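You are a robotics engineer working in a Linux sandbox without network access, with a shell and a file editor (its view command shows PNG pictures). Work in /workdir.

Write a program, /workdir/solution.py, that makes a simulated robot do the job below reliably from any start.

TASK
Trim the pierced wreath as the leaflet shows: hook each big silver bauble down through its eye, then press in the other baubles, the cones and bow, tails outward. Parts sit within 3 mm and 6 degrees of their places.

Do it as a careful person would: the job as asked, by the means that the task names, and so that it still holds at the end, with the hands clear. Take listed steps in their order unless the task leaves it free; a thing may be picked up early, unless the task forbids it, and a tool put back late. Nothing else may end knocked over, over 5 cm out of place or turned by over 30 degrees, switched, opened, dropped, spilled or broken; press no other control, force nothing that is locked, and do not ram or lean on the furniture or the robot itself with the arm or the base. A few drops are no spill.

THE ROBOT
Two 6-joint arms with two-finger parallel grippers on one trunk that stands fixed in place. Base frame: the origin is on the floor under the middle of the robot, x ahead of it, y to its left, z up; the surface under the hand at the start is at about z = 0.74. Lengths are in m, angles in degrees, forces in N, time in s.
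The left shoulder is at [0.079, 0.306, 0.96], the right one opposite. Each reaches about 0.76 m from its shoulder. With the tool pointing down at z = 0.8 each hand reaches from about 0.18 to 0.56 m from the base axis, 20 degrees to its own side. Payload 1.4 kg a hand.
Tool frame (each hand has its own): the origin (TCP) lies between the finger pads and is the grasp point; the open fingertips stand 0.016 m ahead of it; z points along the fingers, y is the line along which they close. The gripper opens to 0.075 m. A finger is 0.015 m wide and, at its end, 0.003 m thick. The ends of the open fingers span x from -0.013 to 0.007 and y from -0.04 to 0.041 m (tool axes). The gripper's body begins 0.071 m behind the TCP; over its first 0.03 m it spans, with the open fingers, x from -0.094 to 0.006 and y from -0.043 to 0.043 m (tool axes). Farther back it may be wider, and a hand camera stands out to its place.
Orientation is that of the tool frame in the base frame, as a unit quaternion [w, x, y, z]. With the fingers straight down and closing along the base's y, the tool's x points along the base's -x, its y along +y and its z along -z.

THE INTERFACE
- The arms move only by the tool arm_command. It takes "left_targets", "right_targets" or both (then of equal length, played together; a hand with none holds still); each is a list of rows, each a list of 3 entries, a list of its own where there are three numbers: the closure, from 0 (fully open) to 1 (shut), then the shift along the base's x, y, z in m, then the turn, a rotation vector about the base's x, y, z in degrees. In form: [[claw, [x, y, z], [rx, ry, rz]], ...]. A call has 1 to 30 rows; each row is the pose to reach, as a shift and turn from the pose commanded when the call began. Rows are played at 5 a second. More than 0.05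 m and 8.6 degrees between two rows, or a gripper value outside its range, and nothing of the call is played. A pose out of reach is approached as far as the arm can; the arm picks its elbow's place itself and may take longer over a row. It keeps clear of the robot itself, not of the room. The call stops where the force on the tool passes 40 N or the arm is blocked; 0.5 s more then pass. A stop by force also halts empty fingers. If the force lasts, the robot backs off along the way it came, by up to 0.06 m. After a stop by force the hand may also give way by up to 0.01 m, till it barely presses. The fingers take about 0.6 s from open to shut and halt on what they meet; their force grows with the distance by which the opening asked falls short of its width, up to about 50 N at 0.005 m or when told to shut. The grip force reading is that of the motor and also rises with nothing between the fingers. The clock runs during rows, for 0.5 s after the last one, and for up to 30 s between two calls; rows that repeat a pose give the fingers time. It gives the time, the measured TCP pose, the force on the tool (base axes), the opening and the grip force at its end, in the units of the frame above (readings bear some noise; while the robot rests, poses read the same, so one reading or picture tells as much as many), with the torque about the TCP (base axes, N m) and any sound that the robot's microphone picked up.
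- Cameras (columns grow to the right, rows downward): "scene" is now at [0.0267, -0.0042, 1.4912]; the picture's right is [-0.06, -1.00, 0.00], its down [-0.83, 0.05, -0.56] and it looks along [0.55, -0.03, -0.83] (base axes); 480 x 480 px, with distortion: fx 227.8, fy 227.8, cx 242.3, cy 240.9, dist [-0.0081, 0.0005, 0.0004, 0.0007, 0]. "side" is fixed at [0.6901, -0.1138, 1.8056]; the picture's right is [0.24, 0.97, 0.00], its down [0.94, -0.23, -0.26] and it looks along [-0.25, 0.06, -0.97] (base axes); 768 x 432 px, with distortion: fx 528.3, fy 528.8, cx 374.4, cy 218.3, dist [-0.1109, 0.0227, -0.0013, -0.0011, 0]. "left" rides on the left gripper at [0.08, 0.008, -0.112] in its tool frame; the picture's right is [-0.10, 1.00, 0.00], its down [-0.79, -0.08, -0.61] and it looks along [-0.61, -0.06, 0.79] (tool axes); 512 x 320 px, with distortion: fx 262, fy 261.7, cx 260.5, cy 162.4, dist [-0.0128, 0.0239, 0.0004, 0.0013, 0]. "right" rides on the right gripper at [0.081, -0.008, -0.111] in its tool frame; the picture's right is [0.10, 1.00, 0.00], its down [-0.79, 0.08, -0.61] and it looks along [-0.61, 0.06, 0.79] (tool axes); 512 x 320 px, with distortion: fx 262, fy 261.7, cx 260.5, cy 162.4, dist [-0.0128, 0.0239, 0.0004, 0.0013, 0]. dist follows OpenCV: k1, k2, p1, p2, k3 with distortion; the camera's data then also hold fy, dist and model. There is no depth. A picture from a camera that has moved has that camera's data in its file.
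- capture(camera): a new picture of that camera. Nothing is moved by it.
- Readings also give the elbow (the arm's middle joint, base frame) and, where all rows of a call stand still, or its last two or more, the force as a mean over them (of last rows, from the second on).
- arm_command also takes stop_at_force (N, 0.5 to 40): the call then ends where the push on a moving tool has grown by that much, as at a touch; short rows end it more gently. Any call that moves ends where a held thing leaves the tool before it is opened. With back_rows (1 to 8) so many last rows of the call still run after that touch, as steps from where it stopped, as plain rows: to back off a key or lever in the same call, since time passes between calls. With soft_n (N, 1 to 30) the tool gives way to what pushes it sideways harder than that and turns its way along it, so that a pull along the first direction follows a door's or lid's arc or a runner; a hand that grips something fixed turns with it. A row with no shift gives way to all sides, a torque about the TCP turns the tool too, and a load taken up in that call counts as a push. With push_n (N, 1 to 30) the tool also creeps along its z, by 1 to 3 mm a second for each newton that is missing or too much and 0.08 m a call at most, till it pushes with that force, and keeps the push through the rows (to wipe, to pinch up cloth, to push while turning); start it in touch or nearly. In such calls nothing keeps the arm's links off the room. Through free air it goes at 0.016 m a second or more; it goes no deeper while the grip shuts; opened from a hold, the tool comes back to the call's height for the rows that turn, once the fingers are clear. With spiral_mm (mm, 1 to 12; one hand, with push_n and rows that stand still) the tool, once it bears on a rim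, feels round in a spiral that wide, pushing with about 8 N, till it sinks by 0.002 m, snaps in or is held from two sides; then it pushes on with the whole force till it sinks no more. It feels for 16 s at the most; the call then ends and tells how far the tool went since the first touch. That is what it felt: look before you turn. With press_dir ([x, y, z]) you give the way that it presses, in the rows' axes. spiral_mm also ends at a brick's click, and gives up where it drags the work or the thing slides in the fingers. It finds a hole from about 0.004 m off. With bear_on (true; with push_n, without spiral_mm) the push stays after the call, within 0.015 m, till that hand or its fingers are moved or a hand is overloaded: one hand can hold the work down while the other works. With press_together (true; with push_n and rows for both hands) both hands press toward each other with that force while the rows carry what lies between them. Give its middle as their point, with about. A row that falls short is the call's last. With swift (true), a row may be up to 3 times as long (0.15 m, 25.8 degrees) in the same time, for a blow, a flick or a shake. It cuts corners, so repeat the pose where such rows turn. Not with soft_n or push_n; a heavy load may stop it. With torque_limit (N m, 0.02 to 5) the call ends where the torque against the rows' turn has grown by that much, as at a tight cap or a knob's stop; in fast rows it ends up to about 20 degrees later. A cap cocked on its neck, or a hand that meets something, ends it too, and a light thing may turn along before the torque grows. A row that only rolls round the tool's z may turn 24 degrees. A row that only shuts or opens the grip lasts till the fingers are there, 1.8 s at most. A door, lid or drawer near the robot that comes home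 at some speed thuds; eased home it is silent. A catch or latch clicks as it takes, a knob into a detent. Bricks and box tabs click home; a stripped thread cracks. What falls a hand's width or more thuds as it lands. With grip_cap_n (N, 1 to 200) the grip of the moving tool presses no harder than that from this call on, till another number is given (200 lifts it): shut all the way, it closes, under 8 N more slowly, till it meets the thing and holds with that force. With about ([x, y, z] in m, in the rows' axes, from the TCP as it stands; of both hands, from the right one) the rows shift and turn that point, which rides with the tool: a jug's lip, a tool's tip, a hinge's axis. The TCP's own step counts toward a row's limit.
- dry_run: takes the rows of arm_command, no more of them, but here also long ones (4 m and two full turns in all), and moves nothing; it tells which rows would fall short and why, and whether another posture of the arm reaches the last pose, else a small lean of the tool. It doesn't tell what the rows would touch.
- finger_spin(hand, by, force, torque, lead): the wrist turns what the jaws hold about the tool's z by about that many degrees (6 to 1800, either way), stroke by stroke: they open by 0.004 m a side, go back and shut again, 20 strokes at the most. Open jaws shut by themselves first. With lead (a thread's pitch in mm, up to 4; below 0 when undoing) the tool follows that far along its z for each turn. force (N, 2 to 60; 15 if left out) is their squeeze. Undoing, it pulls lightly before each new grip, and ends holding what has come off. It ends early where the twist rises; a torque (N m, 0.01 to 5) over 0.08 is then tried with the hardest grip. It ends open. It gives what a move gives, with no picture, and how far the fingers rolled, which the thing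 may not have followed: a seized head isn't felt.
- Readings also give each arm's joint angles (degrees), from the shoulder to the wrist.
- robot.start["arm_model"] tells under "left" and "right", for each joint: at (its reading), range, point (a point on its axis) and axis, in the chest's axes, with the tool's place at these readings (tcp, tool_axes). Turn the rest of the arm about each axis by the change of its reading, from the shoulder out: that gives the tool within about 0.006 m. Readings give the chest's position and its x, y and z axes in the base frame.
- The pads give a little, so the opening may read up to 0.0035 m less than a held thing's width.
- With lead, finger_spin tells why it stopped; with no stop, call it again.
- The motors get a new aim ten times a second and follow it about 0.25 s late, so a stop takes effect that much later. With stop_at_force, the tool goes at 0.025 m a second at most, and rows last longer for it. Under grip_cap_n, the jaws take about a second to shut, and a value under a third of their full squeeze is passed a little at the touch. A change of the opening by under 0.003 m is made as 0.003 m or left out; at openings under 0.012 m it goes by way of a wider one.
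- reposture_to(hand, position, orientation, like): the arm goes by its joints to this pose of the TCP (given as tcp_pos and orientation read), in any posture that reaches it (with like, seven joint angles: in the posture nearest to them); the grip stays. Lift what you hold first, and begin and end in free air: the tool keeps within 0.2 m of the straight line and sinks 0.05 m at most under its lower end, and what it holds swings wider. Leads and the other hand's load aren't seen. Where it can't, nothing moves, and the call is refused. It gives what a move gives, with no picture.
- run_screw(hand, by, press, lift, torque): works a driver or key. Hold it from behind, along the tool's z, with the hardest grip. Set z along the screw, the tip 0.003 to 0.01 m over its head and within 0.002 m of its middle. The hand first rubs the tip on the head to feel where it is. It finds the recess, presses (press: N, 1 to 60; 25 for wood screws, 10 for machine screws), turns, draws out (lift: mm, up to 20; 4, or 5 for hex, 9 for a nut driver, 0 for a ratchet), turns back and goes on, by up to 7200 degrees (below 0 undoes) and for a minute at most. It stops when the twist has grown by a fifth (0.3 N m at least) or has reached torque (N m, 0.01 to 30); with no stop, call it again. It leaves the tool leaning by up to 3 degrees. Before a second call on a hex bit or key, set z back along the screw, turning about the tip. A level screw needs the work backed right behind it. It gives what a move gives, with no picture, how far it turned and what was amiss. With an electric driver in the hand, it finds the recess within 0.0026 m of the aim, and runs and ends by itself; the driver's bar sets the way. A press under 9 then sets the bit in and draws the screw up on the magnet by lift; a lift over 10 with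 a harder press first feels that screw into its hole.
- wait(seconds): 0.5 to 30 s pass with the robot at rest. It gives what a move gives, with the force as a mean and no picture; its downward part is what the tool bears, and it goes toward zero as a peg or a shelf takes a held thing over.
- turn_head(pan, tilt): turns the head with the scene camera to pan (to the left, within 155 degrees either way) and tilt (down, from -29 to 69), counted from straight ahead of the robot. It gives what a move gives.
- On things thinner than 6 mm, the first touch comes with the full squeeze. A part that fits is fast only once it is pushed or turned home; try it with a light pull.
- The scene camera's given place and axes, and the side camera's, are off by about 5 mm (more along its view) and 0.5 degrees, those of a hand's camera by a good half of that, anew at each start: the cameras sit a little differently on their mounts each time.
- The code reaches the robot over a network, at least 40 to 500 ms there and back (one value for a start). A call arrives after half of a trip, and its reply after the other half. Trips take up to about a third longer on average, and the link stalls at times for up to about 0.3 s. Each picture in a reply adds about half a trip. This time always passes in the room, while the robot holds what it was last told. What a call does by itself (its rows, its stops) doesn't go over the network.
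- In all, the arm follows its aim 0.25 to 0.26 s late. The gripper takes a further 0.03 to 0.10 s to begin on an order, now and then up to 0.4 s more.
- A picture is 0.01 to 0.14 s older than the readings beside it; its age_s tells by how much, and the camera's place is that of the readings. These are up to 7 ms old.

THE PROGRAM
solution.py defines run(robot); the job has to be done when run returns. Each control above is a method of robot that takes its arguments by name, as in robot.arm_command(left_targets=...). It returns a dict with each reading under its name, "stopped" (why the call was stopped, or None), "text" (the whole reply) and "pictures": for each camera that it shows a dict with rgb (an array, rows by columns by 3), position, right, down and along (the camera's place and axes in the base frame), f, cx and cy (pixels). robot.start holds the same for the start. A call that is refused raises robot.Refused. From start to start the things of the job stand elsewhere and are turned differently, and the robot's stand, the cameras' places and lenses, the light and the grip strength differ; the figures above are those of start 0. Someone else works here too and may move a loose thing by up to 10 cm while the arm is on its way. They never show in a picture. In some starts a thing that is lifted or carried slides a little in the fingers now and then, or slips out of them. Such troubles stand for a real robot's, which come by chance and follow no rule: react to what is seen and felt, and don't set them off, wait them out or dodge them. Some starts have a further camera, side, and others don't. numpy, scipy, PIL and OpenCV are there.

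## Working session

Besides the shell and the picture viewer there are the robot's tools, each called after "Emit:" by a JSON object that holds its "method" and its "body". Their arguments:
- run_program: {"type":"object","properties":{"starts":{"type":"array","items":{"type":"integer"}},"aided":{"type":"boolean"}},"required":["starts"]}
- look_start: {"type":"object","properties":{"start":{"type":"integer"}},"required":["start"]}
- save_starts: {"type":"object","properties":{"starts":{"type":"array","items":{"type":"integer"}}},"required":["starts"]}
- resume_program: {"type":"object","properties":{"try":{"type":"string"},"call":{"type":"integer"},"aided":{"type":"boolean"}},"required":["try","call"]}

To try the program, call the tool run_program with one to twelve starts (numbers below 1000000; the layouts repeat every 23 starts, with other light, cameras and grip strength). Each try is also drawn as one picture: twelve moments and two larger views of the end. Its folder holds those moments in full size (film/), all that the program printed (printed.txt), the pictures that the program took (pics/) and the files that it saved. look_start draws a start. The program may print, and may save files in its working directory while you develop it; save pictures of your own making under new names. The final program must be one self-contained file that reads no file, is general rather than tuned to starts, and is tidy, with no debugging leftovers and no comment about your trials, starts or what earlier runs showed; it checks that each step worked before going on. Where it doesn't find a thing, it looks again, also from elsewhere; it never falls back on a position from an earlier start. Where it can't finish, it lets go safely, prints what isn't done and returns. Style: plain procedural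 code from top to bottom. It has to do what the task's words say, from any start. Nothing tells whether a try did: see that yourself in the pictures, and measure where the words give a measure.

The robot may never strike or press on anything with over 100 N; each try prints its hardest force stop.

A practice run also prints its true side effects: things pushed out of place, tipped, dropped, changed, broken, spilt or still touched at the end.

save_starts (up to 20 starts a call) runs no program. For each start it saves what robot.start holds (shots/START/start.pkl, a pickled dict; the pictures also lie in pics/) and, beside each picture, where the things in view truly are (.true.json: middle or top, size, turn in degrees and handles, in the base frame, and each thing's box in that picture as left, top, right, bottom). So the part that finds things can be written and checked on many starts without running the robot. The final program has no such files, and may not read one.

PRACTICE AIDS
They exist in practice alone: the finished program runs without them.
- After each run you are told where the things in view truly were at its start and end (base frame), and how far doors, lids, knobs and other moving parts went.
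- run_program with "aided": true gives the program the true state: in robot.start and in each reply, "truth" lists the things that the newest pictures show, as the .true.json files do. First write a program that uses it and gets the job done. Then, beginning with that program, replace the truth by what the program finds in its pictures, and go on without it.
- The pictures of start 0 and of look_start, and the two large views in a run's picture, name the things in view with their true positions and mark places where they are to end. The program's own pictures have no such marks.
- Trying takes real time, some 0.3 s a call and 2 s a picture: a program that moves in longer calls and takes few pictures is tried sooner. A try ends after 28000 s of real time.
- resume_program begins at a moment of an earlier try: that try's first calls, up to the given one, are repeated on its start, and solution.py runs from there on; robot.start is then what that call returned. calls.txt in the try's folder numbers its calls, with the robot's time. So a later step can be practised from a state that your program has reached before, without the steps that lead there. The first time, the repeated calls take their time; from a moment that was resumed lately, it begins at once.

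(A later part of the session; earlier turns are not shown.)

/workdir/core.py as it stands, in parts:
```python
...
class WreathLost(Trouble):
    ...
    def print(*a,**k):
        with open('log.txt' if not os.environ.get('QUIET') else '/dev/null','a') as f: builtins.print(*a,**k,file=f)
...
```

Emit:
{"method": "run_program", "body": {"starts": [23,24,25,26,27,28,29,30,31,32,33,34], "aided": true}}

```text
start 23: the program ran to its end; ended at 3224 s after 1297 calls; force stops 0; side effects: none; picture: runs/046_start23/film.png
truly, at the start (base frame, m): pierced wreath middle [0.517, -0.013, 0.756], turned -90.0 degrees; big eyed bauble middle [0.408, 0.32, 0.786], turned -151.0 degrees; big eyed bauble middle [0.483, 0.318, 0.786], turned -151.0 degrees; big eyed bauble middle [0.558, 0.316, 0.786], turned -151.0 degrees; beaded wreath hook middle [0.449, 0.187, 0.744], turned 105.0 degrees; capless red bauble middle [0.376, -0.241, 0.782], turned -93.0 degrees; capless gold bauble middle [0.372, -0.312, 0.782], turned -93.0 degrees; beaded wreath hook middle [0.655, 0.193, 0.744], turned -2.0 degrees; capless red bauble middle [0.438, -0.244, 0.782], turned -93.0 degrees; capless gold bauble middle [0.477, -0.416, 0.758], turned -30.0 degrees; beaded wreath hook middle [0.314, 0.227, 0.744], turned 78.0 degrees; capless red bauble middle [0.5, -0.247, 0.782], turned -93.0 degrees; capless gold bauble middle [0.587, -0.402, 0.758], turned 52.0 degrees; stemmed pine cone middle [0.375, -0.427, 0.753], turned -61.0 degrees; stemmed pine cone middle [0.663, -0.216, 0.753], turned -175.0 degrees; velvet bow middle [0.603, -0.289, 0.77], turned -93.0 degrees
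truly, at the end (base frame, m): pierced wreath middle [0.516, -0.014, 0.756], turned -90.0 degrees; big eyed bauble middle [0.471, 0.088, 0.788], turned 109.0 degrees; big eyed bauble middle [0.47, -0.115, 0.788], turned 71.0 degrees; big eyed bauble middle [0.627, -0.02, 0.789], turned -179.0 degrees; beaded wreath hook middle [0.506, -0.12, 0.77], turned -96.0 degrees; capless red bauble middle [0.424, 0.049, 0.784], turned -33.0 degrees; capless gold bauble middle [0.54, -0.123, 0.784], turned -93.0 degrees; beaded wreath hook middle [0.556, -0.044, 0.744], turned 113.0 degrees; capless red bauble middle [0.423, -0.076, 0.784], turned 86.0 degrees; capless gold bauble middle [0.61, 0.047, 0.786], turned -173.0 degrees; beaded wreath hook middle [0.369, 0.152, 0.755], turned 172.0 degrees; capless red bauble middle [0.608, -0.079, 0.784], turned -19.0 degrees; capless gold bauble middle [0.541, 0.095, 0.784], turned -138.0 degrees; stemmed pine cone middle [0.375, -0.427, 0.753], turned -61.0 degrees; stemmed pine cone middle [0.663, -0.216, 0.753], turned -175.0 degrees; velvet bow middle [0.603, -0.289, 0.77], turned -93.0 degrees
TIME UP
t 3223 unfilled [4, 5, 10, 11, 12, 13, 14] steps [2, 2, 2, 3, 20, 20, 1, 1, 2, 2, 12, 3, 0, 0, 0]
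bad []

start 24: the program ran to its end; ended at 3223 s after 1503 calls; force stops 0; side effects: none; picture: runs/046_start24/film.png
truly, at the start (base frame, m): pierced wreath middle [0.467, 0.087, 0.756], turned -90.0 degrees; big eyed bauble middle [0.365, 0.398, 0.786], turned -148.0 degrees; big eyed bauble middle [0.44, 0.399, 0.786], turned -148.0 degrees; big eyed bauble middle [0.515, 0.401, 0.786], turned -148.0 degrees; beaded wreath hook middle [0.263, 0.188, 0.744], turned 53.0 degrees; capless red bauble middle [0.392, -0.299, 0.759], turned 92.0 degrees; capless gold bauble middle [0.677, -0.237, 0.758], turned -15.0 degrees; beaded wreath hook middle [0.302, 0.304, 0.744], turned 29.0 degrees; capless red bauble middle [0.475, -0.116, 0.764], turned 87.0 degrees; capless gold bauble middle [0.392, -0.238, 0.782], turned -90.0 degrees; beaded wreath hook middle [0.617, 0.364, 0.744], turned 111.0 degrees; capless red bauble middle [0.285, -0.315, 0.758], turned 83.0 degrees; capless gold bauble middle [0.559, -0.315, 0.758], turned -61.0 degrees; stemmed pine cone middle [0.342, -0.127, 0.777], turned 101.0 degrees; stemmed pine cone middle [0.461, -0.31, 0.753], turned 90.0 degrees; velvet bow middle [0.56, -0.202, 0.77], turned -90.0 degrees
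truly, at the end (base frame, m): pierced wreath middle [0.495, 0.086, 0.756], turned -90.0 degrees; big eyed bauble middle [0.459, -0.023, 0.793], turned 34.0 degrees; big eyed bauble middle [0.502, 0.118, 0.763], turned -89.0 degrees; big eyed bauble middle [0.635, -0.07, 0.775], turned 60.0 degrees; beaded wreath hook middle [0.479, -0.045, 0.767], turned 134.0 degrees; capless red bauble middle [0.402, 0.023, 0.784], turned 143.0 degrees; capless gold bauble middle [0.674, -0.251, 0.758], turned -70.0 degrees; beaded wreath hook middle [0.484, 0.201, 0.769], turned -96.0 degrees; capless red bauble middle [0.587, 0.022, 0.784], turned 154.0 degrees; capless gold bauble middle [0.519, -0.023, 0.784], turned 16.0 degrees; beaded wreath hook middle [0.678, 0.321, 0.744], turned -17.0 degrees; capless red bauble middle [0.402, 0.148, 0.784], turned -143.0 degrees; capless gold bauble middle [0.559, -0.315, 0.758], turned -61.0 degrees; stemmed pine cone middle [0.384, -0.075, 0.753], turned -94.0 degrees; stemmed pine cone middle [0.461, -0.31, 0.753], turned 90.0 degrees; velvet bow middle [0.56, -0.203, 0.77], turned -90.0 degrees
TIME UP
t 3222 unfilled [5, 6, 10, 11, 12, 13, 14] steps [4, 2, 2, 7, 5, 21, 12, 1, 1, 2, 1, 0, 0, 0, 0]
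bad [(0, 'silver', [2.0, 12.0, 5.0], 121, 53), (1, 'silver', [-86.0, -13.0, -25.0], 126, -108), (2, 'silver', [-108.0, 24.0, -25.0], 126, 179), (3, 'hook', [26.0, -2.0, -2.0], 52, 104)]

start 25: the program ran to its end; ended at 2432 s after 1152 calls; force stops 0; side effects: none; picture: runs/046_start25/film.png
truly, at the start (base frame, m): pierced wreath middle [0.417, -0.063, 0.756], turned -90.0 degrees; big eyed bauble middle [0.329, 0.244, 0.786], turned -149.0 degrees; big eyed bauble middle [0.404, 0.245, 0.786], turned -149.0 degrees; big eyed bauble middle [0.479, 0.245, 0.786], turned -149.0 degrees; beaded wreath hook middle [0.215, 0.219, 0.744], turned 114.0 degrees; capless red bauble middle [0.389, -0.444, 0.758], turned 159.0 degrees; capless gold bauble middle [0.589, -0.364, 0.758], turned -10.0 degrees; beaded wreath hook middle [0.233, 0.128, 0.744], turned -101.0 degrees; capless red bauble middle [0.235, -0.436, 0.758], turned -31.0 degrees; capless gold bauble middle [0.212, -0.322, 0.758], turned -157.0 degrees; beaded wreath hook middle [0.221, 0.0, 0.744], turned 33.0 degrees; capless red bauble middle [0.404, -0.316, 0.782], turned -90.0 degrees; capless gold bauble middle [0.305, -0.448, 0.758], turned 69.0 degrees; stemmed pine cone middle [0.482, -0.267, 0.753], turned 85.0 degrees; stemmed pine cone middle [0.604, -0.301, 0.753], turned 13.0 degrees; velvet bow middle [0.535, -0.5, 0.754], turned 10.0 degrees
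truly, at the end (base frame, m): pierced wreath middle [0.416, -0.063, 0.756], turned -90.0 degrees; big eyed bauble middle [0.37, -0.164, 0.788], turned 70.0 degrees; big eyed bauble middle [0.371, 0.038, 0.788], turned 109.0 degrees; big eyed bauble middle [0.527, -0.069, 0.788], turned -177.0 degrees; beaded wreath hook middle [0.523, -0.032, 0.769], turned -19.0 degrees; capless red bauble middle [0.323, 0.0, 0.784], turned -91.0 degrees; capless gold bauble middle [0.44, -0.172, 0.784], turned -67.0 degrees; beaded wreath hook middle [0.406, 0.052, 0.769], turned -97.0 degrees; capless red bauble middle [0.323, -0.125, 0.784], turned 124.0 degrees; capless gold bauble middle [0.44, 0.046, 0.784], turned -170.0 degrees; beaded wreath hook middle [0.406, -0.169, 0.769], turned -96.0 degrees; capless red bauble middle [0.508, -0.127, 0.784], turned 73.0 degrees; capless gold bauble middle [0.51, -0.001, 0.784], turned -102.0 degrees; stemmed pine cone middle [0.478, -0.156, 0.78], turned 146.0 degrees; stemmed pine cone middle [0.48, 0.029, 0.78], turned -76.0 degrees; velvet bow middle [0.289, -0.063, 0.772], turned -91.0 degrees
t 2431 unfilled [] steps [2, 2, 2, 5, 4, 4, 1, 2, 1, 1, 1, 1, 3, 2, 4]
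bad [(5, 'hook', [-9.0, 6.0, 0.0], 0, -49), (14, 'bow', [-0.0, -0.0, 3.0], 0, 89)]

start 26: the program ran to its end; ended at 3208 s after 1633 calls; force stops 0; side effects: wr gold0 is still touched; picture: runs/046_start26/film.png
truly, at the start (base frame, m): pierced wreath middle [0.53, 0.004, 0.756], turned -2.0 degrees; big eyed bauble middle [0.396, 0.31, 0.786], turned -149.0 degrees; big eyed bauble middle [0.471, 0.31, 0.786], turned -149.0 degrees; big eyed bauble middle [0.546, 0.31, 0.786], turned -149.0 degrees; beaded wreath hook middle [0.338, 0.222, 0.744], turned 32.0 degrees; capless red bauble middle [0.38, -0.266, 0.782], turned -90.0 degrees; capless gold bauble middle [0.38, -0.338, 0.782], turned -90.0 degrees; beaded wreath hook middle [0.322, 0.115, 0.744], turned -25.0 degrees; capless red bauble middle [0.503, -0.469, 0.758], turned 110.0 degrees; capless gold bauble middle [0.624, -0.488, 0.758], turned 84.0 degrees; beaded wreath hook middle [0.652, 0.234, 0.744], turned 62.0 degrees; capless red bauble middle [0.445, -0.166, 0.758], turned 35.0 degrees; capless gold bauble middle [0.733, -0.242, 0.763], turned 66.0 degrees; stemmed pine cone middle [0.346, -0.205, 0.753], turned -76.0 degrees; stemmed pine cone middle [0.723, -0.284, 0.753], turned 93.0 degrees; velvet bow middle [0.374, -0.447, 0.754], turned -24.0 degrees
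truly, at the end (base frame, m): pierced wreath middle [0.52, 0.007, 0.756], turned -2.0 degrees; big eyed bauble middle [0.419, -0.033, 0.788], turned -174.0 degrees; big eyed bauble middle [0.531, 0.117, 0.788], turned -92.0 degrees; big eyed bauble middle [0.619, -0.042, 0.788], turned 158.0 degrees; beaded wreath hook middle [0.51, -0.025, 0.762], turned 67.0 degrees; capless red bauble middle [0.578, -0.088, 0.784], turned -152.0 degrees; capless gold bauble middle [0.195, -0.496, 1.028], turned 166.0 degrees; beaded wreath hook middle [0.404, 0.002, 0.771], turned -2.0 degrees; capless red bauble middle [0.453, -0.083, 0.784], turned 106.0 degrees; capless gold bauble middle [0.624, -0.488, 0.758], turned 84.0 degrees; beaded wreath hook middle [0.493, 0.115, 0.769], turned 76.0 degrees; capless red bauble middle [0.588, 0.096, 0.784], turned 71.0 degrees; capless gold bauble middle [0.63, 0.027, 0.786], turned 71.0 degrees; stemmed pine cone middle [0.346, -0.205, 0.753], turned -76.0 degrees; stemmed pine cone middle [0.723, -0.284, 0.753], turned 93.0 degrees; velvet bow middle [0.374, -0.447, 0.754], turned -24.0 degrees
TIME UP
t 3208 unfilled [3, 9, 10, 11, 12, 13, 14] steps [4, 2, 5, 20, 4, 16, 2, 1, 2, 6, 0, 0, 0, 0, 0]
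bad [(1, 'silver', [-2.0, -1.0, 0.0], 116, 79), (5, 'hook', [-10.0, 5.0, 0.0], 0, -42)]

start 27: the program ran to its end; ended at 3213 s after 1426 calls; force stops 0; side effects: none; picture: runs/046_start27/film.png
truly, at the start (base frame, m): pierced wreath middle [0.417, 0.037, 0.756], turned -90.0 degrees; big eyed bauble middle [0.303, 0.377, 0.786], turned -151.0 degrees; big eyed bauble middle [0.378, 0.374, 0.786], turned -151.0 degrees; big eyed bauble middle [0.453, 0.372, 0.786], turned -151.0 degrees; beaded wreath hook middle [0.212, 0.228, 0.744], turned 61.0 degrees; capless red bauble middle [0.28, -0.217, 0.782], turned -90.0 degrees; capless gold bauble middle [0.28, -0.289, 0.782], turned -90.0 degrees; beaded wreath hook middle [0.229, 0.351, 0.744], turned 22.0 degrees; capless red bauble middle [0.301, -0.363, 0.758], turned -34.0 degrees; capless gold bauble middle [0.418, -0.367, 0.758], turned -162.0 degrees; beaded wreath hook middle [0.342, 0.244, 0.744], turned 90.0 degrees; capless red bauble middle [0.404, -0.217, 0.782], turned -90.0 degrees; capless gold bauble middle [0.404, -0.289, 0.782], turned -90.0 degrees; stemmed pine cone middle [0.487, -0.16, 0.753], turned 96.0 degrees; stemmed pine cone middle [0.643, -0.206, 0.753], turned -169.0 degrees; velvet bow middle [0.614, -0.336, 0.754], turned -70.0 degrees
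truly, at the end (base frame, m): pierced wreath middle [0.417, 0.036, 0.756], turned -90.0 degrees; big eyed bauble middle [0.372, 0.137, 0.788], turned 108.0 degrees; big eyed bauble middle [0.371, -0.065, 0.788], turned 70.0 degrees; big eyed bauble middle [0.527, 0.029, 0.789], turned -178.0 degrees; beaded wreath hook middle [0.263, 0.127, 0.762], turned 72.0 degrees; capless red bauble middle [0.323, -0.026, 0.784], turned 30.0 degrees; capless gold bauble middle [0.441, 0.145, 0.784], turned -163.0 degrees; beaded wreath hook middle [0.407, 0.151, 0.77], turned -98.0 degrees; capless red bauble middle [0.324, 0.099, 0.784], turned -95.0 degrees; capless gold bauble middle [0.51, 0.097, 0.784], turned -167.0 degrees; beaded wreath hook middle [0.405, -0.07, 0.769], turned -96.0 degrees; capless red bauble middle [0.508, -0.029, 0.784], turned 165.0 degrees; capless gold bauble middle [0.44, -0.074, 0.784], turned 135.0 degrees; stemmed pine cone middle [0.478, -0.058, 0.78], turned 54.0 degrees; stemmed pine cone middle [0.643, -0.206, 0.753], turned -169.0 degrees; velvet bow middle [0.614, -0.336, 0.754], turned -70.0 degrees
TIME UP
t 3213 unfilled [5, 11, 13, 14] steps [2, 2, 2, 3, 9, 20, 1, 1, 4, 1, 4, 12, 3, 1, 0]
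bad []

start 28: the program ran to its end; ended at 3210 s after 1707 calls; force stops 0; side effects: wr ring is still touched; wr gold2 is still touched; wr large0 does not stay where it was left; wr red0 does not stay where it was left; wr red1 does not stay where it was left; wr bow does not stay where it was left; picture: runs/046_start28/film.png
truly, at the start (base frame, m): pierced wreath middle [0.467, -0.063, 0.756], turned -90.0 degrees; big eyed bauble middle [0.346, 0.26, 0.786], turned -149.0 degrees; big eyed bauble middle [0.421, 0.26, 0.786], turned -149.0 degrees; big eyed bauble middle [0.496, 0.26, 0.786], turned -149.0 degrees; beaded wreath hook middle [0.269, 0.231, 0.744], turned 88.0 degrees; capless red bauble middle [0.37, -0.219, 0.762], turned 112.0 degrees; capless gold bauble middle [0.274, -0.365, 0.758], turned 92.0 degrees; beaded wreath hook middle [0.485, 0.132, 0.744], turned 9.0 degrees; capless red bauble middle [0.392, -0.317, 0.782], turned -90.0 degrees; capless gold bauble middle [0.392, -0.389, 0.782], turned -90.0 degrees; beaded wreath hook middle [0.371, 0.338, 0.744], turned 117.0 degrees; capless red bauble middle [0.611, -0.264, 0.758], turned 174.0 degrees; capless gold bauble middle [0.353, -0.46, 0.758], turned -151.0 degrees; stemmed pine cone middle [0.525, -0.495, 0.753], turned -53.0 degrees; stemmed pine cone middle [0.659, -0.412, 0.753], turned 0.0 degrees; velvet bow middle [0.56, -0.353, 0.77], turned -90.0 degrees
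truly, at the end (base frame, m): pierced wreath middle [0.247, 0.397, 0.995], turned -6.0 degrees; big eyed bauble middle [0.147, 0.364, 1.041], turned -167.0 degrees; big eyed bauble middle [0.347, 0.342, 1.016], turned 154.0 degrees; big eyed bauble middle [0.269, 0.507, 1.02], turned -92.0 degrees; beaded wreath hook middle [0.135, 0.4, 1.023], turned -13.0 degrees; capless red bauble middle [0.303, 0.299, 1.02], turned 114.0 degrees; capless gold bauble middle [0.146, 0.434, 1.035], turned -91.0 degrees; beaded wreath hook middle [0.353, 0.376, 0.996], turned -12.0 degrees; capless red bauble middle [0.18, 0.313, 1.035], turned -6.0 degrees; capless gold bauble middle [0.361, 0.41, 1.008], turned 129.0 degrees; beaded wreath hook middle [0.23, 0.505, 1.006], turned 80.0 degrees; capless red bauble middle [0.324, 0.482, 1.01], turned -14.0 degrees; capless gold bauble middle [0.2, 0.498, 1.025], turned -78.0 degrees; stemmed pine cone middle [0.166, 0.471, 1.026], turned -165.0 degrees; stemmed pine cone middle [0.349, 0.449, 1.003], turned 54.0 degrees; velvet bow middle [0.236, 0.271, 1.018], turned -7.0 degrees
TIME UP
t 3210 unfilled [11] steps [2, 2, 2, 3, 5, 3, 2, 2, 1, 2, 2, 21, 4, 3, 2]
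bad [(0, 'silver', [3.0, 3.0, 228.0], 120, 89), (1, 'silver', [-6.0, 1.0, 253.0], 118, 90), (2, 'silver', [2.0, -4.0, 232.0], 105, 92), (3, 'hook', [1.0, 1.0, 227.0], 8, -126), (4, 'hook', [-4.0, -1.0, 254.0], 8, -127), (5, 'hook', [-11.0, 3.0, 237.0], 8, -34), (6, 'red', [3.0, -2.0, 226.0], 8, -128), (7, 'red', [1.0, 3.0, 236.0], 8, 0), (8, 'red', [-5.0, 3.0, 252.0], 8, -120), (9, 'gold', [3.0, 0.0, 224.0], 8, 15), (10, 'gold', [-4.0, -3.0, 251.0], 8, 155), (12, 'cone', [2.0, -1.0, 223.0], 8, -60), (13, 'cone', [-2.0, -4.0, 246.0], 8, 81), (14, 'bow', [-1.0, 2.0, 249.0], 8, 89)]

start 29: the program ran to its end; ended at 3210 s after 1608 calls; force stops 0; side effects: none; picture: runs/046_start29/film.png
truly, at the start (base frame, m): pierced wreath middle [0.5, 0.079, 0.756], turned -91.0 degrees; big eyed bauble middle [0.376, 0.426, 0.786], turned -150.0 degrees; big eyed bauble middle [0.451, 0.425, 0.786], turned -150.0 degrees; big eyed bauble middle [0.526, 0.425, 0.786], turned -150.0 degrees; beaded wreath hook middle [0.482, 0.29, 0.744], turned 57.0 degrees; capless red bauble middle [0.321, -0.199, 0.758], turned 100.0 degrees; capless gold bauble middle [0.389, -0.328, 0.758], turned 160.0 degrees; beaded wreath hook middle [0.77, 0.396, 0.744], turned -135.0 degrees; capless red bauble middle [0.442, -0.167, 0.782], turned -90.0 degrees; capless gold bauble middle [0.442, -0.239, 0.782], turned -90.0 degrees; beaded wreath hook middle [0.35, 0.288, 0.744], turned 124.0 degrees; capless red bauble middle [0.449, -0.321, 0.758], turned -179.0 degrees; capless gold bauble middle [0.504, -0.239, 0.782], turned -90.0 degrees; stemmed pine cone middle [0.571, -0.327, 0.753], turned 108.0 degrees; stemmed pine cone middle [0.548, -0.103, 0.753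], turned 0.0 degrees; velvet bow middle [0.725, -0.179, 0.754], turned -27.0 degrees
truly, at the end (base frame, m): pierced wreath middle [0.499, 0.08, 0.756], turned -91.0 degrees; big eyed bauble middle [0.452, -0.02, 0.788], turned 70.0 degrees; big eyed bauble middle [0.456, 0.182, 0.788], turned 108.0 degrees; big eyed bauble middle [0.609, 0.071, 0.788], turned -175.0 degrees; beaded wreath hook middle [0.483, -0.038, 0.769], turned 175.0 degrees; capless red bauble middle [0.405, 0.019, 0.784], turned 136.0 degrees; capless gold bauble middle [0.389, -0.328, 0.758], turned 160.0 degrees; beaded wreath hook middle [0.607, 0.109, 0.77], turned -19.0 degrees; capless red bauble middle [0.59, 0.014, 0.784], turned -91.0 degrees; capless gold bauble middle [0.526, 0.189, 0.784], turned -62.0 degrees; beaded wreath hook middle [0.491, 0.195, 0.769], turned -98.0 degrees; capless red bauble middle [0.408, 0.144, 0.784], turned -124.0 degrees; capless gold bauble middle [0.521, -0.03, 0.784], turned -75.0 degrees; stemmed pine cone middle [0.571, -0.327, 0.753], turned 108.0 degrees; stemmed pine cone middle [0.548, -0.103, 0.753], turned 5.0 degrees; velvet bow middle [0.725, -0.179, 0.754], turned -27.0 degrees
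TIME UP
t 3210 unfilled [6, 10, 11, 12, 13, 14] steps [2, 2, 7, 4, 3, 18, 12, 1, 3, 1, 7, 0, 0, 0, 0]
bad [(3, 'hook', [13.0, -2.0, 0.0], 0, 146), (5, 'hook', [-9.0, 5.0, 1.0], 0, -48)]

start 30: the program ran to its end; ended at 3206 s after 1542 calls; force stops 0; side effects: none; picture: runs/046_start30/film.png
truly, at the start (base frame, m): pierced wreath middle [0.467, -0.063, 0.756], turned -90.0 degrees; big eyed bauble middle [0.348, 0.285, 0.786], turned -151.0 degrees; big eyed bauble middle [0.423, 0.283, 0.786], turned -151.0 degrees; big eyed bauble middle [0.498, 0.281, 0.786], turned -151.0 degrees; beaded wreath hook middle [0.278, 0.158, 0.744], turned -163.0 degrees; capless red bauble middle [0.275, -0.333, 0.758], turned -96.0 degrees; capless gold bauble middle [0.33, -0.389, 0.782], turned -90.0 degrees; beaded wreath hook middle [0.266, -0.022, 0.744], turned -179.0 degrees; capless red bauble middle [0.368, -0.215, 0.764], turned 77.0 degrees; capless gold bauble middle [0.476, -0.476, 0.758], turned -5.0 degrees; beaded wreath hook middle [0.59, 0.168, 0.744], turned 81.0 degrees; capless red bauble middle [0.592, -0.461, 0.758], turned -45.0 degrees; capless gold bauble middle [0.272, -0.458, 0.758], turned 166.0 degrees; stemmed pine cone middle [0.375, -0.486, 0.753], turned 125.0 degrees; stemmed pine cone middle [0.657, -0.372, 0.753], turned 60.0 degrees; velvet bow middle [0.56, -0.353, 0.77], turned -90.0 degrees
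truly, at the end (base frame, m): pierced wreath middle [0.465, -0.06, 0.756], turned -89.0 degrees; big eyed bauble middle [0.418, 0.04, 0.788], turned 108.0 degrees; big eyed bauble middle [0.422, -0.162, 0.788], turned 73.0 degrees; big eyed bauble middle [0.576, -0.064, 0.788], turned -174.0 degrees; beaded wreath hook middle [0.453, 0.055, 0.769], turned -95.0 degrees; capless red bauble middle [0.374, -0.124, 0.784], turned 135.0 degrees; capless gold bauble middle [0.492, -0.169, 0.784], turned 46.0 degrees; beaded wreath hook middle [0.457, -0.166, 0.769], turned -94.0 degrees; capless red bauble middle [0.558, -0.122, 0.784], turned 8.0 degrees; capless gold bauble middle [0.487, 0.05, 0.784], turned -68.0 degrees; beaded wreath hook middle [0.584, 0.17, 0.755], turned -82.0 degrees; capless red bauble middle [0.371, 0.001, 0.784], turned -156.0 degrees; capless gold bauble middle [0.557, 0.004, 0.784], turned -161.0 degrees; stemmed pine cone middle [0.527, 0.034, 0.78], turned 145.0 degrees; stemmed pine cone middle [0.529, -0.152, 0.78], turned 36.0 degrees; velvet bow middle [0.338, -0.062, 0.772], turned -89.0 degrees
TIME UP
t 3204 unfilled [5, 11] steps [2, 2, 2, 2, 7, 24, 2, 2, 2, 1, 1, 22, 3, 3, 3]
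bad [(14, 'bow', [-0.0, -0.0, 3.0], 0, 90)]

start 31: the program ran to its end; ended at 3221 s after 1488 calls; force stops 0; side effects: none; picture: runs/046_start31/film.png
truly, at the start (base frame, m): pierced wreath middle [0.517, 0.037, 0.756], turned -90.0 degrees; big eyed bauble middle [0.396, 0.36, 0.786], turned -149.0 degrees; big eyed bauble middle [0.471, 0.36, 0.786], turned -149.0 degrees; big eyed bauble middle [0.546, 0.36, 0.786], turned -149.0 degrees; beaded wreath hook middle [0.674, 0.254, 0.744], turned -96.0 degrees; capless red bauble middle [0.38, -0.216, 0.782], turned -90.0 degrees; capless gold bauble middle [0.379, -0.348, 0.76], turned 40.0 degrees; beaded wreath hook middle [0.357, 0.241, 0.744], turned 67.0 degrees; capless red bauble middle [0.689, -0.247, 0.758], turned 93.0 degrees; capless gold bauble middle [0.442, -0.288, 0.782], turned -90.0 degrees; beaded wreath hook middle [0.332, 0.327, 0.744], turned -23.0 degrees; capless red bauble middle [0.529, -0.358, 0.758], turned -163.0 degrees; capless gold bauble middle [0.452, -0.379, 0.758], turned -91.0 degrees; stemmed pine cone middle [0.605, -0.165, 0.753], turned -104.0 degrees; stemmed pine cone middle [0.644, -0.395, 0.753], turned 145.0 degrees; velvet bow middle [0.61, -0.252, 0.77], turned -90.0 degrees
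truly, at the end (base frame, m): pierced wreath middle [0.538, -0.004, 0.759], turned -65.0 degrees; big eyed bauble middle [0.455, 0.069, 0.793], turned 132.0 degrees; big eyed bauble middle [0.54, -0.115, 0.789], turned 95.0 degrees; big eyed bauble middle [0.642, 0.037, 0.789], turned -156.0 degrees; beaded wreath hook middle [0.625, 0.066, 0.772], turned 11.0 degrees; capless red bauble middle [0.38, -0.217, 0.782], turned -90.0 degrees; capless gold bauble middle [0.379, -0.348, 0.76], turned 40.0 degrees; beaded wreath hook middle [0.574, -0.104, 0.77], turned -72.0 degrees; capless red bauble middle [0.649, -0.023, 0.785], turned -138.0 degrees; capless gold bauble middle [0.442, -0.289, 0.782], turned -90.0 degrees; beaded wreath hook middle [0.471, 0.024, 0.744], turned -29.0 degrees; capless red bauble middle [0.529, -0.358, 0.758], turned -163.0 degrees; capless gold bauble middle [0.452, -0.379, 0.758], turned -91.0 degrees; stemmed pine cone middle [0.609, -0.169, 0.755], turned -90.0 degrees; stemmed pine cone middle [0.644, -0.395, 0.753], turned 145.0 degrees; velvet bow middle [0.61, -0.253, 0.77], turned -90.0 degrees
TIME UP
t 3220 unfilled [4, 5, 6, 7, 8, 9, 10, 11, 12, 13, 14] steps [3, 3, 2, 11, 20, 23, 4, 0, 0, 0, 0, 0, 0, 0, 0]
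bad [(1, 'silver', [-0.0, -1.0, 5.0], 115, 88)]

start 32: the program ran to its end; ended at 3206 s after 1624 calls; force stops 0; side effects: none; picture: runs/046_start32/film.png
truly, at the start (base frame, m): pierced wreath middle [0.417, 0.087, 0.756], turned -90.0 degrees; big eyed bauble middle [0.28, 0.414, 0.786], turned -141.0 degrees; big eyed bauble middle [0.354, 0.424, 0.786], turned -141.0 degrees; big eyed bauble middle [0.429, 0.434, 0.786], turned -141.0 degrees; beaded wreath hook middle [0.268, 0.269, 0.744], turned -84.0 degrees; capless red bauble middle [0.228, -0.13, 0.758], turned 89.0 degrees; capless gold bauble middle [0.274, -0.344, 0.758], turned -150.0 degrees; beaded wreath hook middle [0.433, 0.311, 0.744], turned 92.0 degrees; capless red bauble middle [0.342, -0.166, 0.782], turned -90.0 degrees; capless gold bauble middle [0.371, -0.305, 0.758], turned 82.0 degrees; beaded wreath hook middle [0.632, 0.469, 0.744], turned 173.0 degrees; capless red bauble middle [0.527, -0.313, 0.758], turned 41.0 degrees; capless gold bauble middle [0.598, -0.238, 0.758], turned -87.0 degrees; stemmed pine cone middle [0.469, -0.117, 0.753], turned -101.0 degrees; stemmed pine cone middle [0.305, -0.115, 0.753], turned -96.0 degrees; velvet bow middle [0.51, -0.203, 0.77], turned -90.0 degrees
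truly, at the end (base frame, m): pierced wreath middle [0.41, 0.091, 0.756], turned -93.0 degrees; big eyed bauble middle [0.359, -0.007, 0.788], turned 68.0 degrees; big eyed bauble middle [0.37, 0.195, 0.788], turned 105.0 degrees; big eyed bauble middle [0.52, 0.08, 0.788], turned 179.0 degrees; beaded wreath hook middle [0.394, -0.014, 0.77], turned -98.0 degrees; capless red bauble middle [0.314, 0.033, 0.784], turned 42.0 degrees; capless gold bauble middle [0.506, 0.149, 0.784], turned -128.0 degrees; beaded wreath hook middle [0.405, 0.207, 0.769], turned -98.0 degrees; capless red bauble middle [0.498, 0.023, 0.784], turned -59.0 degrees; capless gold bauble middle [0.439, 0.199, 0.784], turned -161.0 degrees; beaded wreath hook middle [0.523, 0.117, 0.769], turned -55.0 degrees; capless red bauble middle [0.32, 0.159, 0.784], turned -156.0 degrees; capless gold bauble middle [0.429, -0.019, 0.784], turned -31.0 degrees; stemmed pine cone middle [0.467, -0.005, 0.78], turned 170.0 degrees; stemmed pine cone middle [0.478, 0.18, 0.78], turned 155.0 degrees; velvet bow middle [0.282, 0.098, 0.772], turned -94.0 degrees
TIME UP
t 3206 unfilled [11] steps [2, 3, 2, 2, 6, 4, 1, 2, 1, 1, 4, 20, 6, 3, 2]
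bad [(5, 'hook', [-5.0, 6.0, 0.0], 0, -82), (14, 'bow', [1.0, -0.0, 3.0], 0, 89)]

start 33: the program ran to its end; ended at 3233 s after 1595 calls; force stops 3, the hardest at 43 N; side effects: none; picture: runs/046_start33/film.png
truly, at the start (base frame, m): pierced wreath middle [0.417, -0.063, 0.756], turned -90.0 degrees; big eyed bauble middle [0.296, 0.26, 0.786], turned -149.0 degrees; big eyed bauble middle [0.371, 0.26, 0.786], turned -149.0 degrees; big eyed bauble middle [0.446, 0.26, 0.786], turned -149.0 degrees; beaded wreath hook middle [0.546, 0.141, 0.744], turned -157.0 degrees; capless red bauble middle [0.33, -0.448, 0.758], turned 75.0 degrees; capless gold bauble middle [0.275, -0.185, 0.758], turned -66.0 degrees; beaded wreath hook middle [0.248, 0.147, 0.744], turned 88.0 degrees; capless red bauble middle [0.342, -0.316, 0.782], turned -90.0 degrees; capless gold bauble middle [0.342, -0.388, 0.782], turned -90.0 degrees; beaded wreath hook middle [0.416, 0.325, 0.744], turned -105.0 degrees; capless red bauble middle [0.404, -0.316, 0.782], turned -90.0 degrees; capless gold bauble middle [0.61, -0.351, 0.758], turned 12.0 degrees; stemmed pine cone middle [0.521, -0.471, 0.753], turned -102.0 degrees; stemmed pine cone middle [0.432, -0.488, 0.753], turned 72.0 degrees; velvet bow middle [0.51, -0.352, 0.77], turned -90.0 degrees
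truly, at the end (base frame, m): pierced wreath middle [0.417, -0.063, 0.756], turned -90.0 degrees; big eyed bauble middle [0.372, 0.038, 0.788], turned 109.0 degrees; big eyed bauble middle [0.371, -0.164, 0.788], turned 71.0 degrees; big eyed bauble middle [0.528, -0.069, 0.789], turned -178.0 degrees; beaded wreath hook middle [0.538, 0.16, 0.744], turned 167.0 degrees; capless red bauble middle [0.324, 0.0, 0.784], turned -114.0 degrees; capless gold bauble middle [0.441, -0.172, 0.784], turned 162.0 degrees; beaded wreath hook middle [0.407, -0.169, 0.769], turned -97.0 degrees; capless red bauble middle [0.324, -0.125, 0.784], turned -75.0 degrees; capless gold bauble middle [0.376, -0.081, 0.765], turned -120.0 degrees; beaded wreath hook middle [0.529, -0.032, 0.769], turned -52.0 degrees; capless red bauble middle [0.509, -0.127, 0.784], turned 165.0 degrees; capless gold bauble middle [0.441, 0.046, 0.784], turned -68.0 degrees; stemmed pine cone middle [0.521, -0.471, 0.753], turned -102.0 degrees; stemmed pine cone middle [0.432, -0.488, 0.753], turned 72.0 degrees; velvet bow middle [0.51, -0.353, 0.77], turned -90.0 degrees
TIME UP
t 3233 unfilled [4, 11, 12, 13, 14] steps [2, 2, 2, 11, 20, 3, 1, 1, 1, 1, 1, 1, 0, 0, 0]
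bad [(5, 'hook', [-5.0, 5.0, 0.0], 0, -82)]

start 34: the program ran to its end; ended at 3213 s after 1396 calls; force stops 0; side effects: none; picture: runs/046_start34/film.png
truly, at the start (base frame, m): pierced wreath middle [0.514, 0.002, 0.756], turned -88.0 degrees; big eyed bauble middle [0.384, 0.325, 0.786], turned -147.0 degrees; big eyed bauble middle [0.459, 0.328, 0.786], turned -147.0 degrees; big eyed bauble middle [0.534, 0.33, 0.786], turned -147.0 degrees; beaded wreath hook middle [0.353, 0.197, 0.744], turned -92.0 degrees; capless red bauble middle [0.376, -0.253, 0.782], turned -89.0 degrees; capless gold bauble middle [0.366, -0.415, 0.758], turned 109.0 degrees; beaded wreath hook middle [0.425, 0.187, 0.744], turned -168.0 degrees; capless red bauble middle [0.756, -0.25, 0.758], turned -175.0 degrees; capless gold bauble middle [0.462, -0.423, 0.758], turned -12.0 degrees; beaded wreath hook middle [0.742, 0.335, 0.744], turned -61.0 degrees; capless red bauble middle [0.661, -0.379, 0.758], turned -2.0 degrees; capless gold bauble middle [0.501, -0.324, 0.782], turned -89.0 degrees; stemmed pine cone middle [0.541, -0.432, 0.753], turned 102.0 degrees; stemmed pine cone middle [0.741, -0.303, 0.753], turned -45.0 degrees; velvet bow middle [0.606, -0.287, 0.77], turned -89.0 degrees
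truly, at the end (base frame, m): pierced wreath middle [0.512, 0.001, 0.756], turned -89.0 degrees; big eyed bauble middle [0.464, 0.101, 0.788], turned 110.0 degrees; big eyed bauble middle [0.469, -0.102, 0.788], turned 72.0 degrees; big eyed bauble middle [0.623, -0.003, 0.788], turned -176.0 degrees; beaded wreath hook middle [0.459, 0.001, 0.762], turned 86.0 degrees; capless red bauble middle [0.421, -0.064, 0.784], turned 75.0 degrees; capless gold bauble middle [0.366, -0.415, 0.758], turned 109.0 degrees; beaded wreath hook middle [0.504, -0.114, 0.769], turned -154.0 degrees; capless red bauble middle [0.605, -0.062, 0.784], turned -164.0 degrees; capless gold bauble middle [0.462, -0.423, 0.758], turned -12.0 degrees; beaded wreath hook middle [0.499, 0.115, 0.769], turned -95.0 degrees; capless red bauble middle [0.418, 0.061, 0.784], turned -145.0 degrees; capless gold bauble middle [0.539, -0.108, 0.784], turned 47.0 degrees; stemmed pine cone middle [0.541, -0.432, 0.753], turned 102.0 degrees; stemmed pine cone middle [0.741, -0.303, 0.753], turned -45.0 degrees; velvet bow middle [0.606, -0.287, 0.77], turned -89.0 degrees
TIME UP
t 3213 unfilled [5, 6, 10, 11, 12, 13, 14] steps [2, 2, 2, 2, 12, 20, 12, 1, 2, 2, 1, 0, 0, 0, 0]
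bad [(3, 'hook', [9.0, 2.0, 0.0], 0, 175)]
```

```bash
cd /workdir; cat runs/046*/log.txt | grep -v "^ " | grep -v -E "^STEP|^VERDICT|^Not done" | sed 's/row [0-9]*/row N/g; s/short by.*//' | sort | uniq -c | sort -rn | cut -c1-170; cat lg.py
```

```text
    116 there is no way to bring the hook part to its place
     40 the left arm stopped: stopped in row N (left hand): the arm was blocked (hand on something outside); the commanded pose is now the measured one
     32 the wreath is not where it was
     28 the hook part was not gripped as planned
     27 the hook part is not where it was
     23 the right arm stopped: stopped in row N (right hand): the arm was blocked; the commanded pose is now the measured one
     18 the left arm stopped: stopped in row N (left hand): the arm was blocked; the commanded pose is now the measured one
     14 the left arm stopped: stopped in row N (left hand): the held thing left the tool; the commanded pose is now the measured one
     12 the right arm stopped: stopped in row N (right hand): the arm was blocked (hand on something outside); the commanded pose is now the measured one
     10 the right arm stopped: stopped in row N (right hand): the held thing left the tool; the commanded pose is now the measured one
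      3 the wreath is not made out
      2 the left arm stopped: stopped in row N (right hand): the held thing left the tool; the commanded pose is now the measured one
      2 the gold part has moved
      1 the silver part keeps turning in the fingers
      1 the silver bauble's eye is not over the hole
      1 the right arm stopped: stopped in row N (left hand): the held thing left the tool; the commanded pose is now the measured one
      1 the red part has moved
      1 the left arm stopped: stopped in row N (left hand): the force on the tool passed its limit at 43 N (the readings are from after the stop); the commanded pose is n
      1 the left arm stopped: stopped in row N (left hand): the force on the tool passed its limit at 42 N (the readings are from after the stop); the commanded pose is n
      1 the left arm stopped: stopped in row N (left hand): the force on the tool passed its limit at 40 N (the readings are from after the stop); the commanded pose is n
      1 the left arm stopped: row N (row N: the arm can't take that pose from this posture; 
      1 the left arm does not reach
      1 the hook part has moved
      1 the cone part does not go in
      1 no hook part is to be found
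      1 no free way for the right arm
      1 no free way for the left arm
import sys,re
d=sys.argv[1]; lo=int(sys.argv[2]) if len(sys.argv)>2 else 0; hi=int(sys.argv[3]) if len(sys.argv)>3 else 1e9; mode=sys.argv[4] if len(sys.argv)>4 else ''
n=0; out=[]; pend={}
def flush():
    for k,(a,b,n0) in pend.items(): out.append(f'   ~{k} {a}>{b} n{n0}')
    pend.clear()
for l in open(f'/workdir/runs/{d}/log.txt'):
    m=re.search(r'STEP place \d+ n (\d+)',l)
    if m: n=int(m.group(1))
    if not lo<=n<=hi: continue
    if 'c' not in mode and l.startswith('  candidate'): continue
    if 'r' not in mode and l.startswith('  register'): continue
    m=re.search(r"MOVED \['(\w+)', '(\w+)'\] (\[.*?\]) (\S+) (\S+) -> (\[.*?\]) (\S+) (\S+) n (\d+)",l)
    if m:
        f=lambda c,y,t:'%d,%d,%d/%d/%s'%(*[round(x*1e3) for x in eval(c)],float(y),t)
        k=m.group(2) if m.group(2)!='bauble' else m.group(1); a,b=f(*m.group(3,4,5)),f(*m.group(6,7,8))
        if 's' in mode and k!='wreath': continue
        hit=[q for q,v in pend.items() if v[1]==a and q.rstrip('+')==k]
        if hit and 'm' not in mode: pend[hit[0]]=(pend[hit[0]][0],b,m.group(9))
        else:
            if 'm' in mode: flush()
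            while k in pend: k+='+'
            pend[k]=(a,b,m.group(9))
        continue
    if 's' in mode and l.startswith(' ') and not re.search('plan|wreath again|stroke|inspect| eye',l): continue
    flush()
    l=re.sub(r' +',' ',l.rstrip()).replace('[ ','[').replace(' ]',']').replace("'",'')
    l=re.sub(r'\(TRUE, (\[.*?\]), (\S+), (\d+)\)',lambda m:'T%d,%d,%d/%d/%s'%(*[round(x*1e3) for x in eval(m.group(1))],float(m.group(2)),m.group(3)),l)
    l=re.sub(r'(-?\d+\.\d\d)(?=[ \]])',lambda m:'%.1f'%float(m.group(1)) if abs(float(m.group(0)))>=1 or 'examine' not in l else m.group(0),l)
    l=re.sub(r' t=\d+','',l); l=re.sub(r'rounds \d+ edges \d+ legs ','',l); l=re.sub(r'\.0?(?=[ \]])','',l); l=re.sub(r' tool \[.*?\]','',l)
    if 'f' not in mode: l=re.sub(r' F \[.*?\]','',l)
    l=l.replace(', ',',').replace(' []','').replace('STEP place','S')[:200]
    if 's' in mode and l.startswith(' plan'): l=re.sub(r',[\d.]+\)',')',l)
    if out and out[-1].rstrip('*')==l: out[-1]+='*'
    else: out.append(l)
flush(); print('\n'.join(out))
```

```bash
cd /workdir && cat > steps.py <<'E'
import sys,re,glob
# one line per start: per step a letter for its outcome
K=[('no way to bring','W'),('blocked (hand','B'),('blocked','b'),('wreath is not where','L'),('not gripped','G'),('not where it was','?'),('left the tool','D'),('force on','F'),('does not go in','I'),('has moved','m'),('not made out','l')]
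for f in sorted(glob.glob(f'/workdir/runs/{sys.argv[1]}*/log.txt'),key=lambda f:int(re.search(r'start(\d+)',f).group(1))):
    out=[];cur=None;last=None
    for l in open(f):
        m=re.match(r'STEP place (\d+) n (\d+) t (\d+)',l)
        if m:
            if cur is not None: out.append(cur or '.')
            cur=''
            if m.group(1)!=last: out.append(f' {m.group(1)}@{m.group(2)}:'); last=m.group(1)
        elif cur is not None and not l.startswith((' ','Not done','VERD')): cur=cur or next((c for k,c in K if k in l),'x')
        elif cur is not None and l.startswith('   raked'): cur=cur or 'r'
    print(re.search(r'start(\d+)',f).group(1),''.join(out)+(cur or '.'))
E
python3 steps.py 046
```

```text
23  0@144:.. 1@188:.. 2@222:.. 3@273:... 4@364:r.GGGD.?WWrr 5@577:WWrW.DWWWWWW 4@716:WWWWWWWW 5@770:WWWWWWWW 6@819:. 7@859:x 8@897:L. 9@951:L. 10@1006:Lb.BLb.BBb.B 11@1243:b..
24  0@157:x... 1@295:.. 2@335:.. 3@380:DD.B.L. 4@541:.G.L. 5@674:D.?L?WWWr??WW?? 6@1069:.b.Bb.BBb.BB 7@1332:. 8@1374:. 9@1416:L. 10@1478:.
25  0@125:.. 1@166:.. 2@215:.. 3@258:.GG.. 4@379:G.. 5@464:.G.. 6@573:. 7@622:.. 8@688:. 9@739:. 10@782:. 11@816:. 12@854:... 13@960:.. 14@1029:r... 4@1142:.
26  0@177:..L. 1@285:x. 2@330:.. 3@375:WrD.??DWGGm. 4@581:.LL. 5@708:r..x 2@824:.L. 3@864:DGWGWGWW 5@1024:DrW?rr?D.b.. 6@1304:.. 7@1381:. 8@1423:L. 9@1493:r.b.L.
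27  0@135:.. 1@174:.. 2@212:.. 3@254:... 4@348:.DDWGG... 5@610:DWWWWWWWWWWWWWWWWWWW 6@766:. 7@813:x 8@857:.b.. 9@964:. 10@1011:b... 11@1096:Lb.Bb.BBb.BB 12@1358:.l. 13@1421:.
28  0@183:.. 1@228:.. 2@273:.. 3@322:... 4@418:.GG.. 5@549:... 6@652:.. 7@743:.. 8@798:. 9@850:L. 10@908:.. 11@975:b.LBb.BBb.BB 12@1256:..L. 13@1366:.L. 14@1444:.. 11@1487:b.BBb.BB.
29  0@184:.. 1@226:.. 2@266:.L.x... 3@441:D... 4@565:... 5@652:r?rGGrG.D.???.. 6@1044:b.mLb.BBb.BB 7@1294:. 8@1335:b.. 9@1409:. 10@1461:b.Bb.B.
30  0@140:.. 1@183:.. 2@230:.. 3@270:.. 4@331:GWWWW.. 5@435:WWWWWWWWWWWWWWWWWWWW 6@546:.. 7@611:.. 8@678:.. 9@759:. 10@801:. 11@841:b.Bb.BBLmBBb 12@1096:... 13@1178:.L. 14@1243:l.. 11@1299:Bmb.BBLb 5@1483:WWWW 11@1507:B.
31  0@159:... 1@241:... 2@331:.. 3@381:r.D.GWWr... 4@666:D.?.DD.WW??. 5@896:?WWWWWWrG.b. 4@1103:WWWWWWWW 5@1200:LBL?WW?L 6@1400:.Lb.
32  0@122:.. 1@162:... 2@263:.. 3@309:.. 4@370:rrr... 5@544:r... 6@678:. 7@737:.. 8@797:. 9@833:. 10@872:b... 11@950:b.LBb.BBb.BB 12@1207:rr.LI. 13@1339:.L. 14@1412:.. 11@1461:b.BBb.B.
33  0@135:.. 1@172:.. 2@208:.. 3@262:r?GGGrFr... 4@695:DDDr??GrFFGr 5@1035:r.. 4@1151:DD?DD 6@1334:. 7@1377:. 8@1417:. 9@1460:. 10@1496:. 11@1550:.
34  0@179:.. 1@227:.. 2@267:.. 3@309:.. 4@369:.D.?rrrrr... 5@678:x?WWWWWWWWW 6@973:.Lb.Bb.BBb.B 7@1220:. 8@1256:.. 9@1345:l. 10@1391:.
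```

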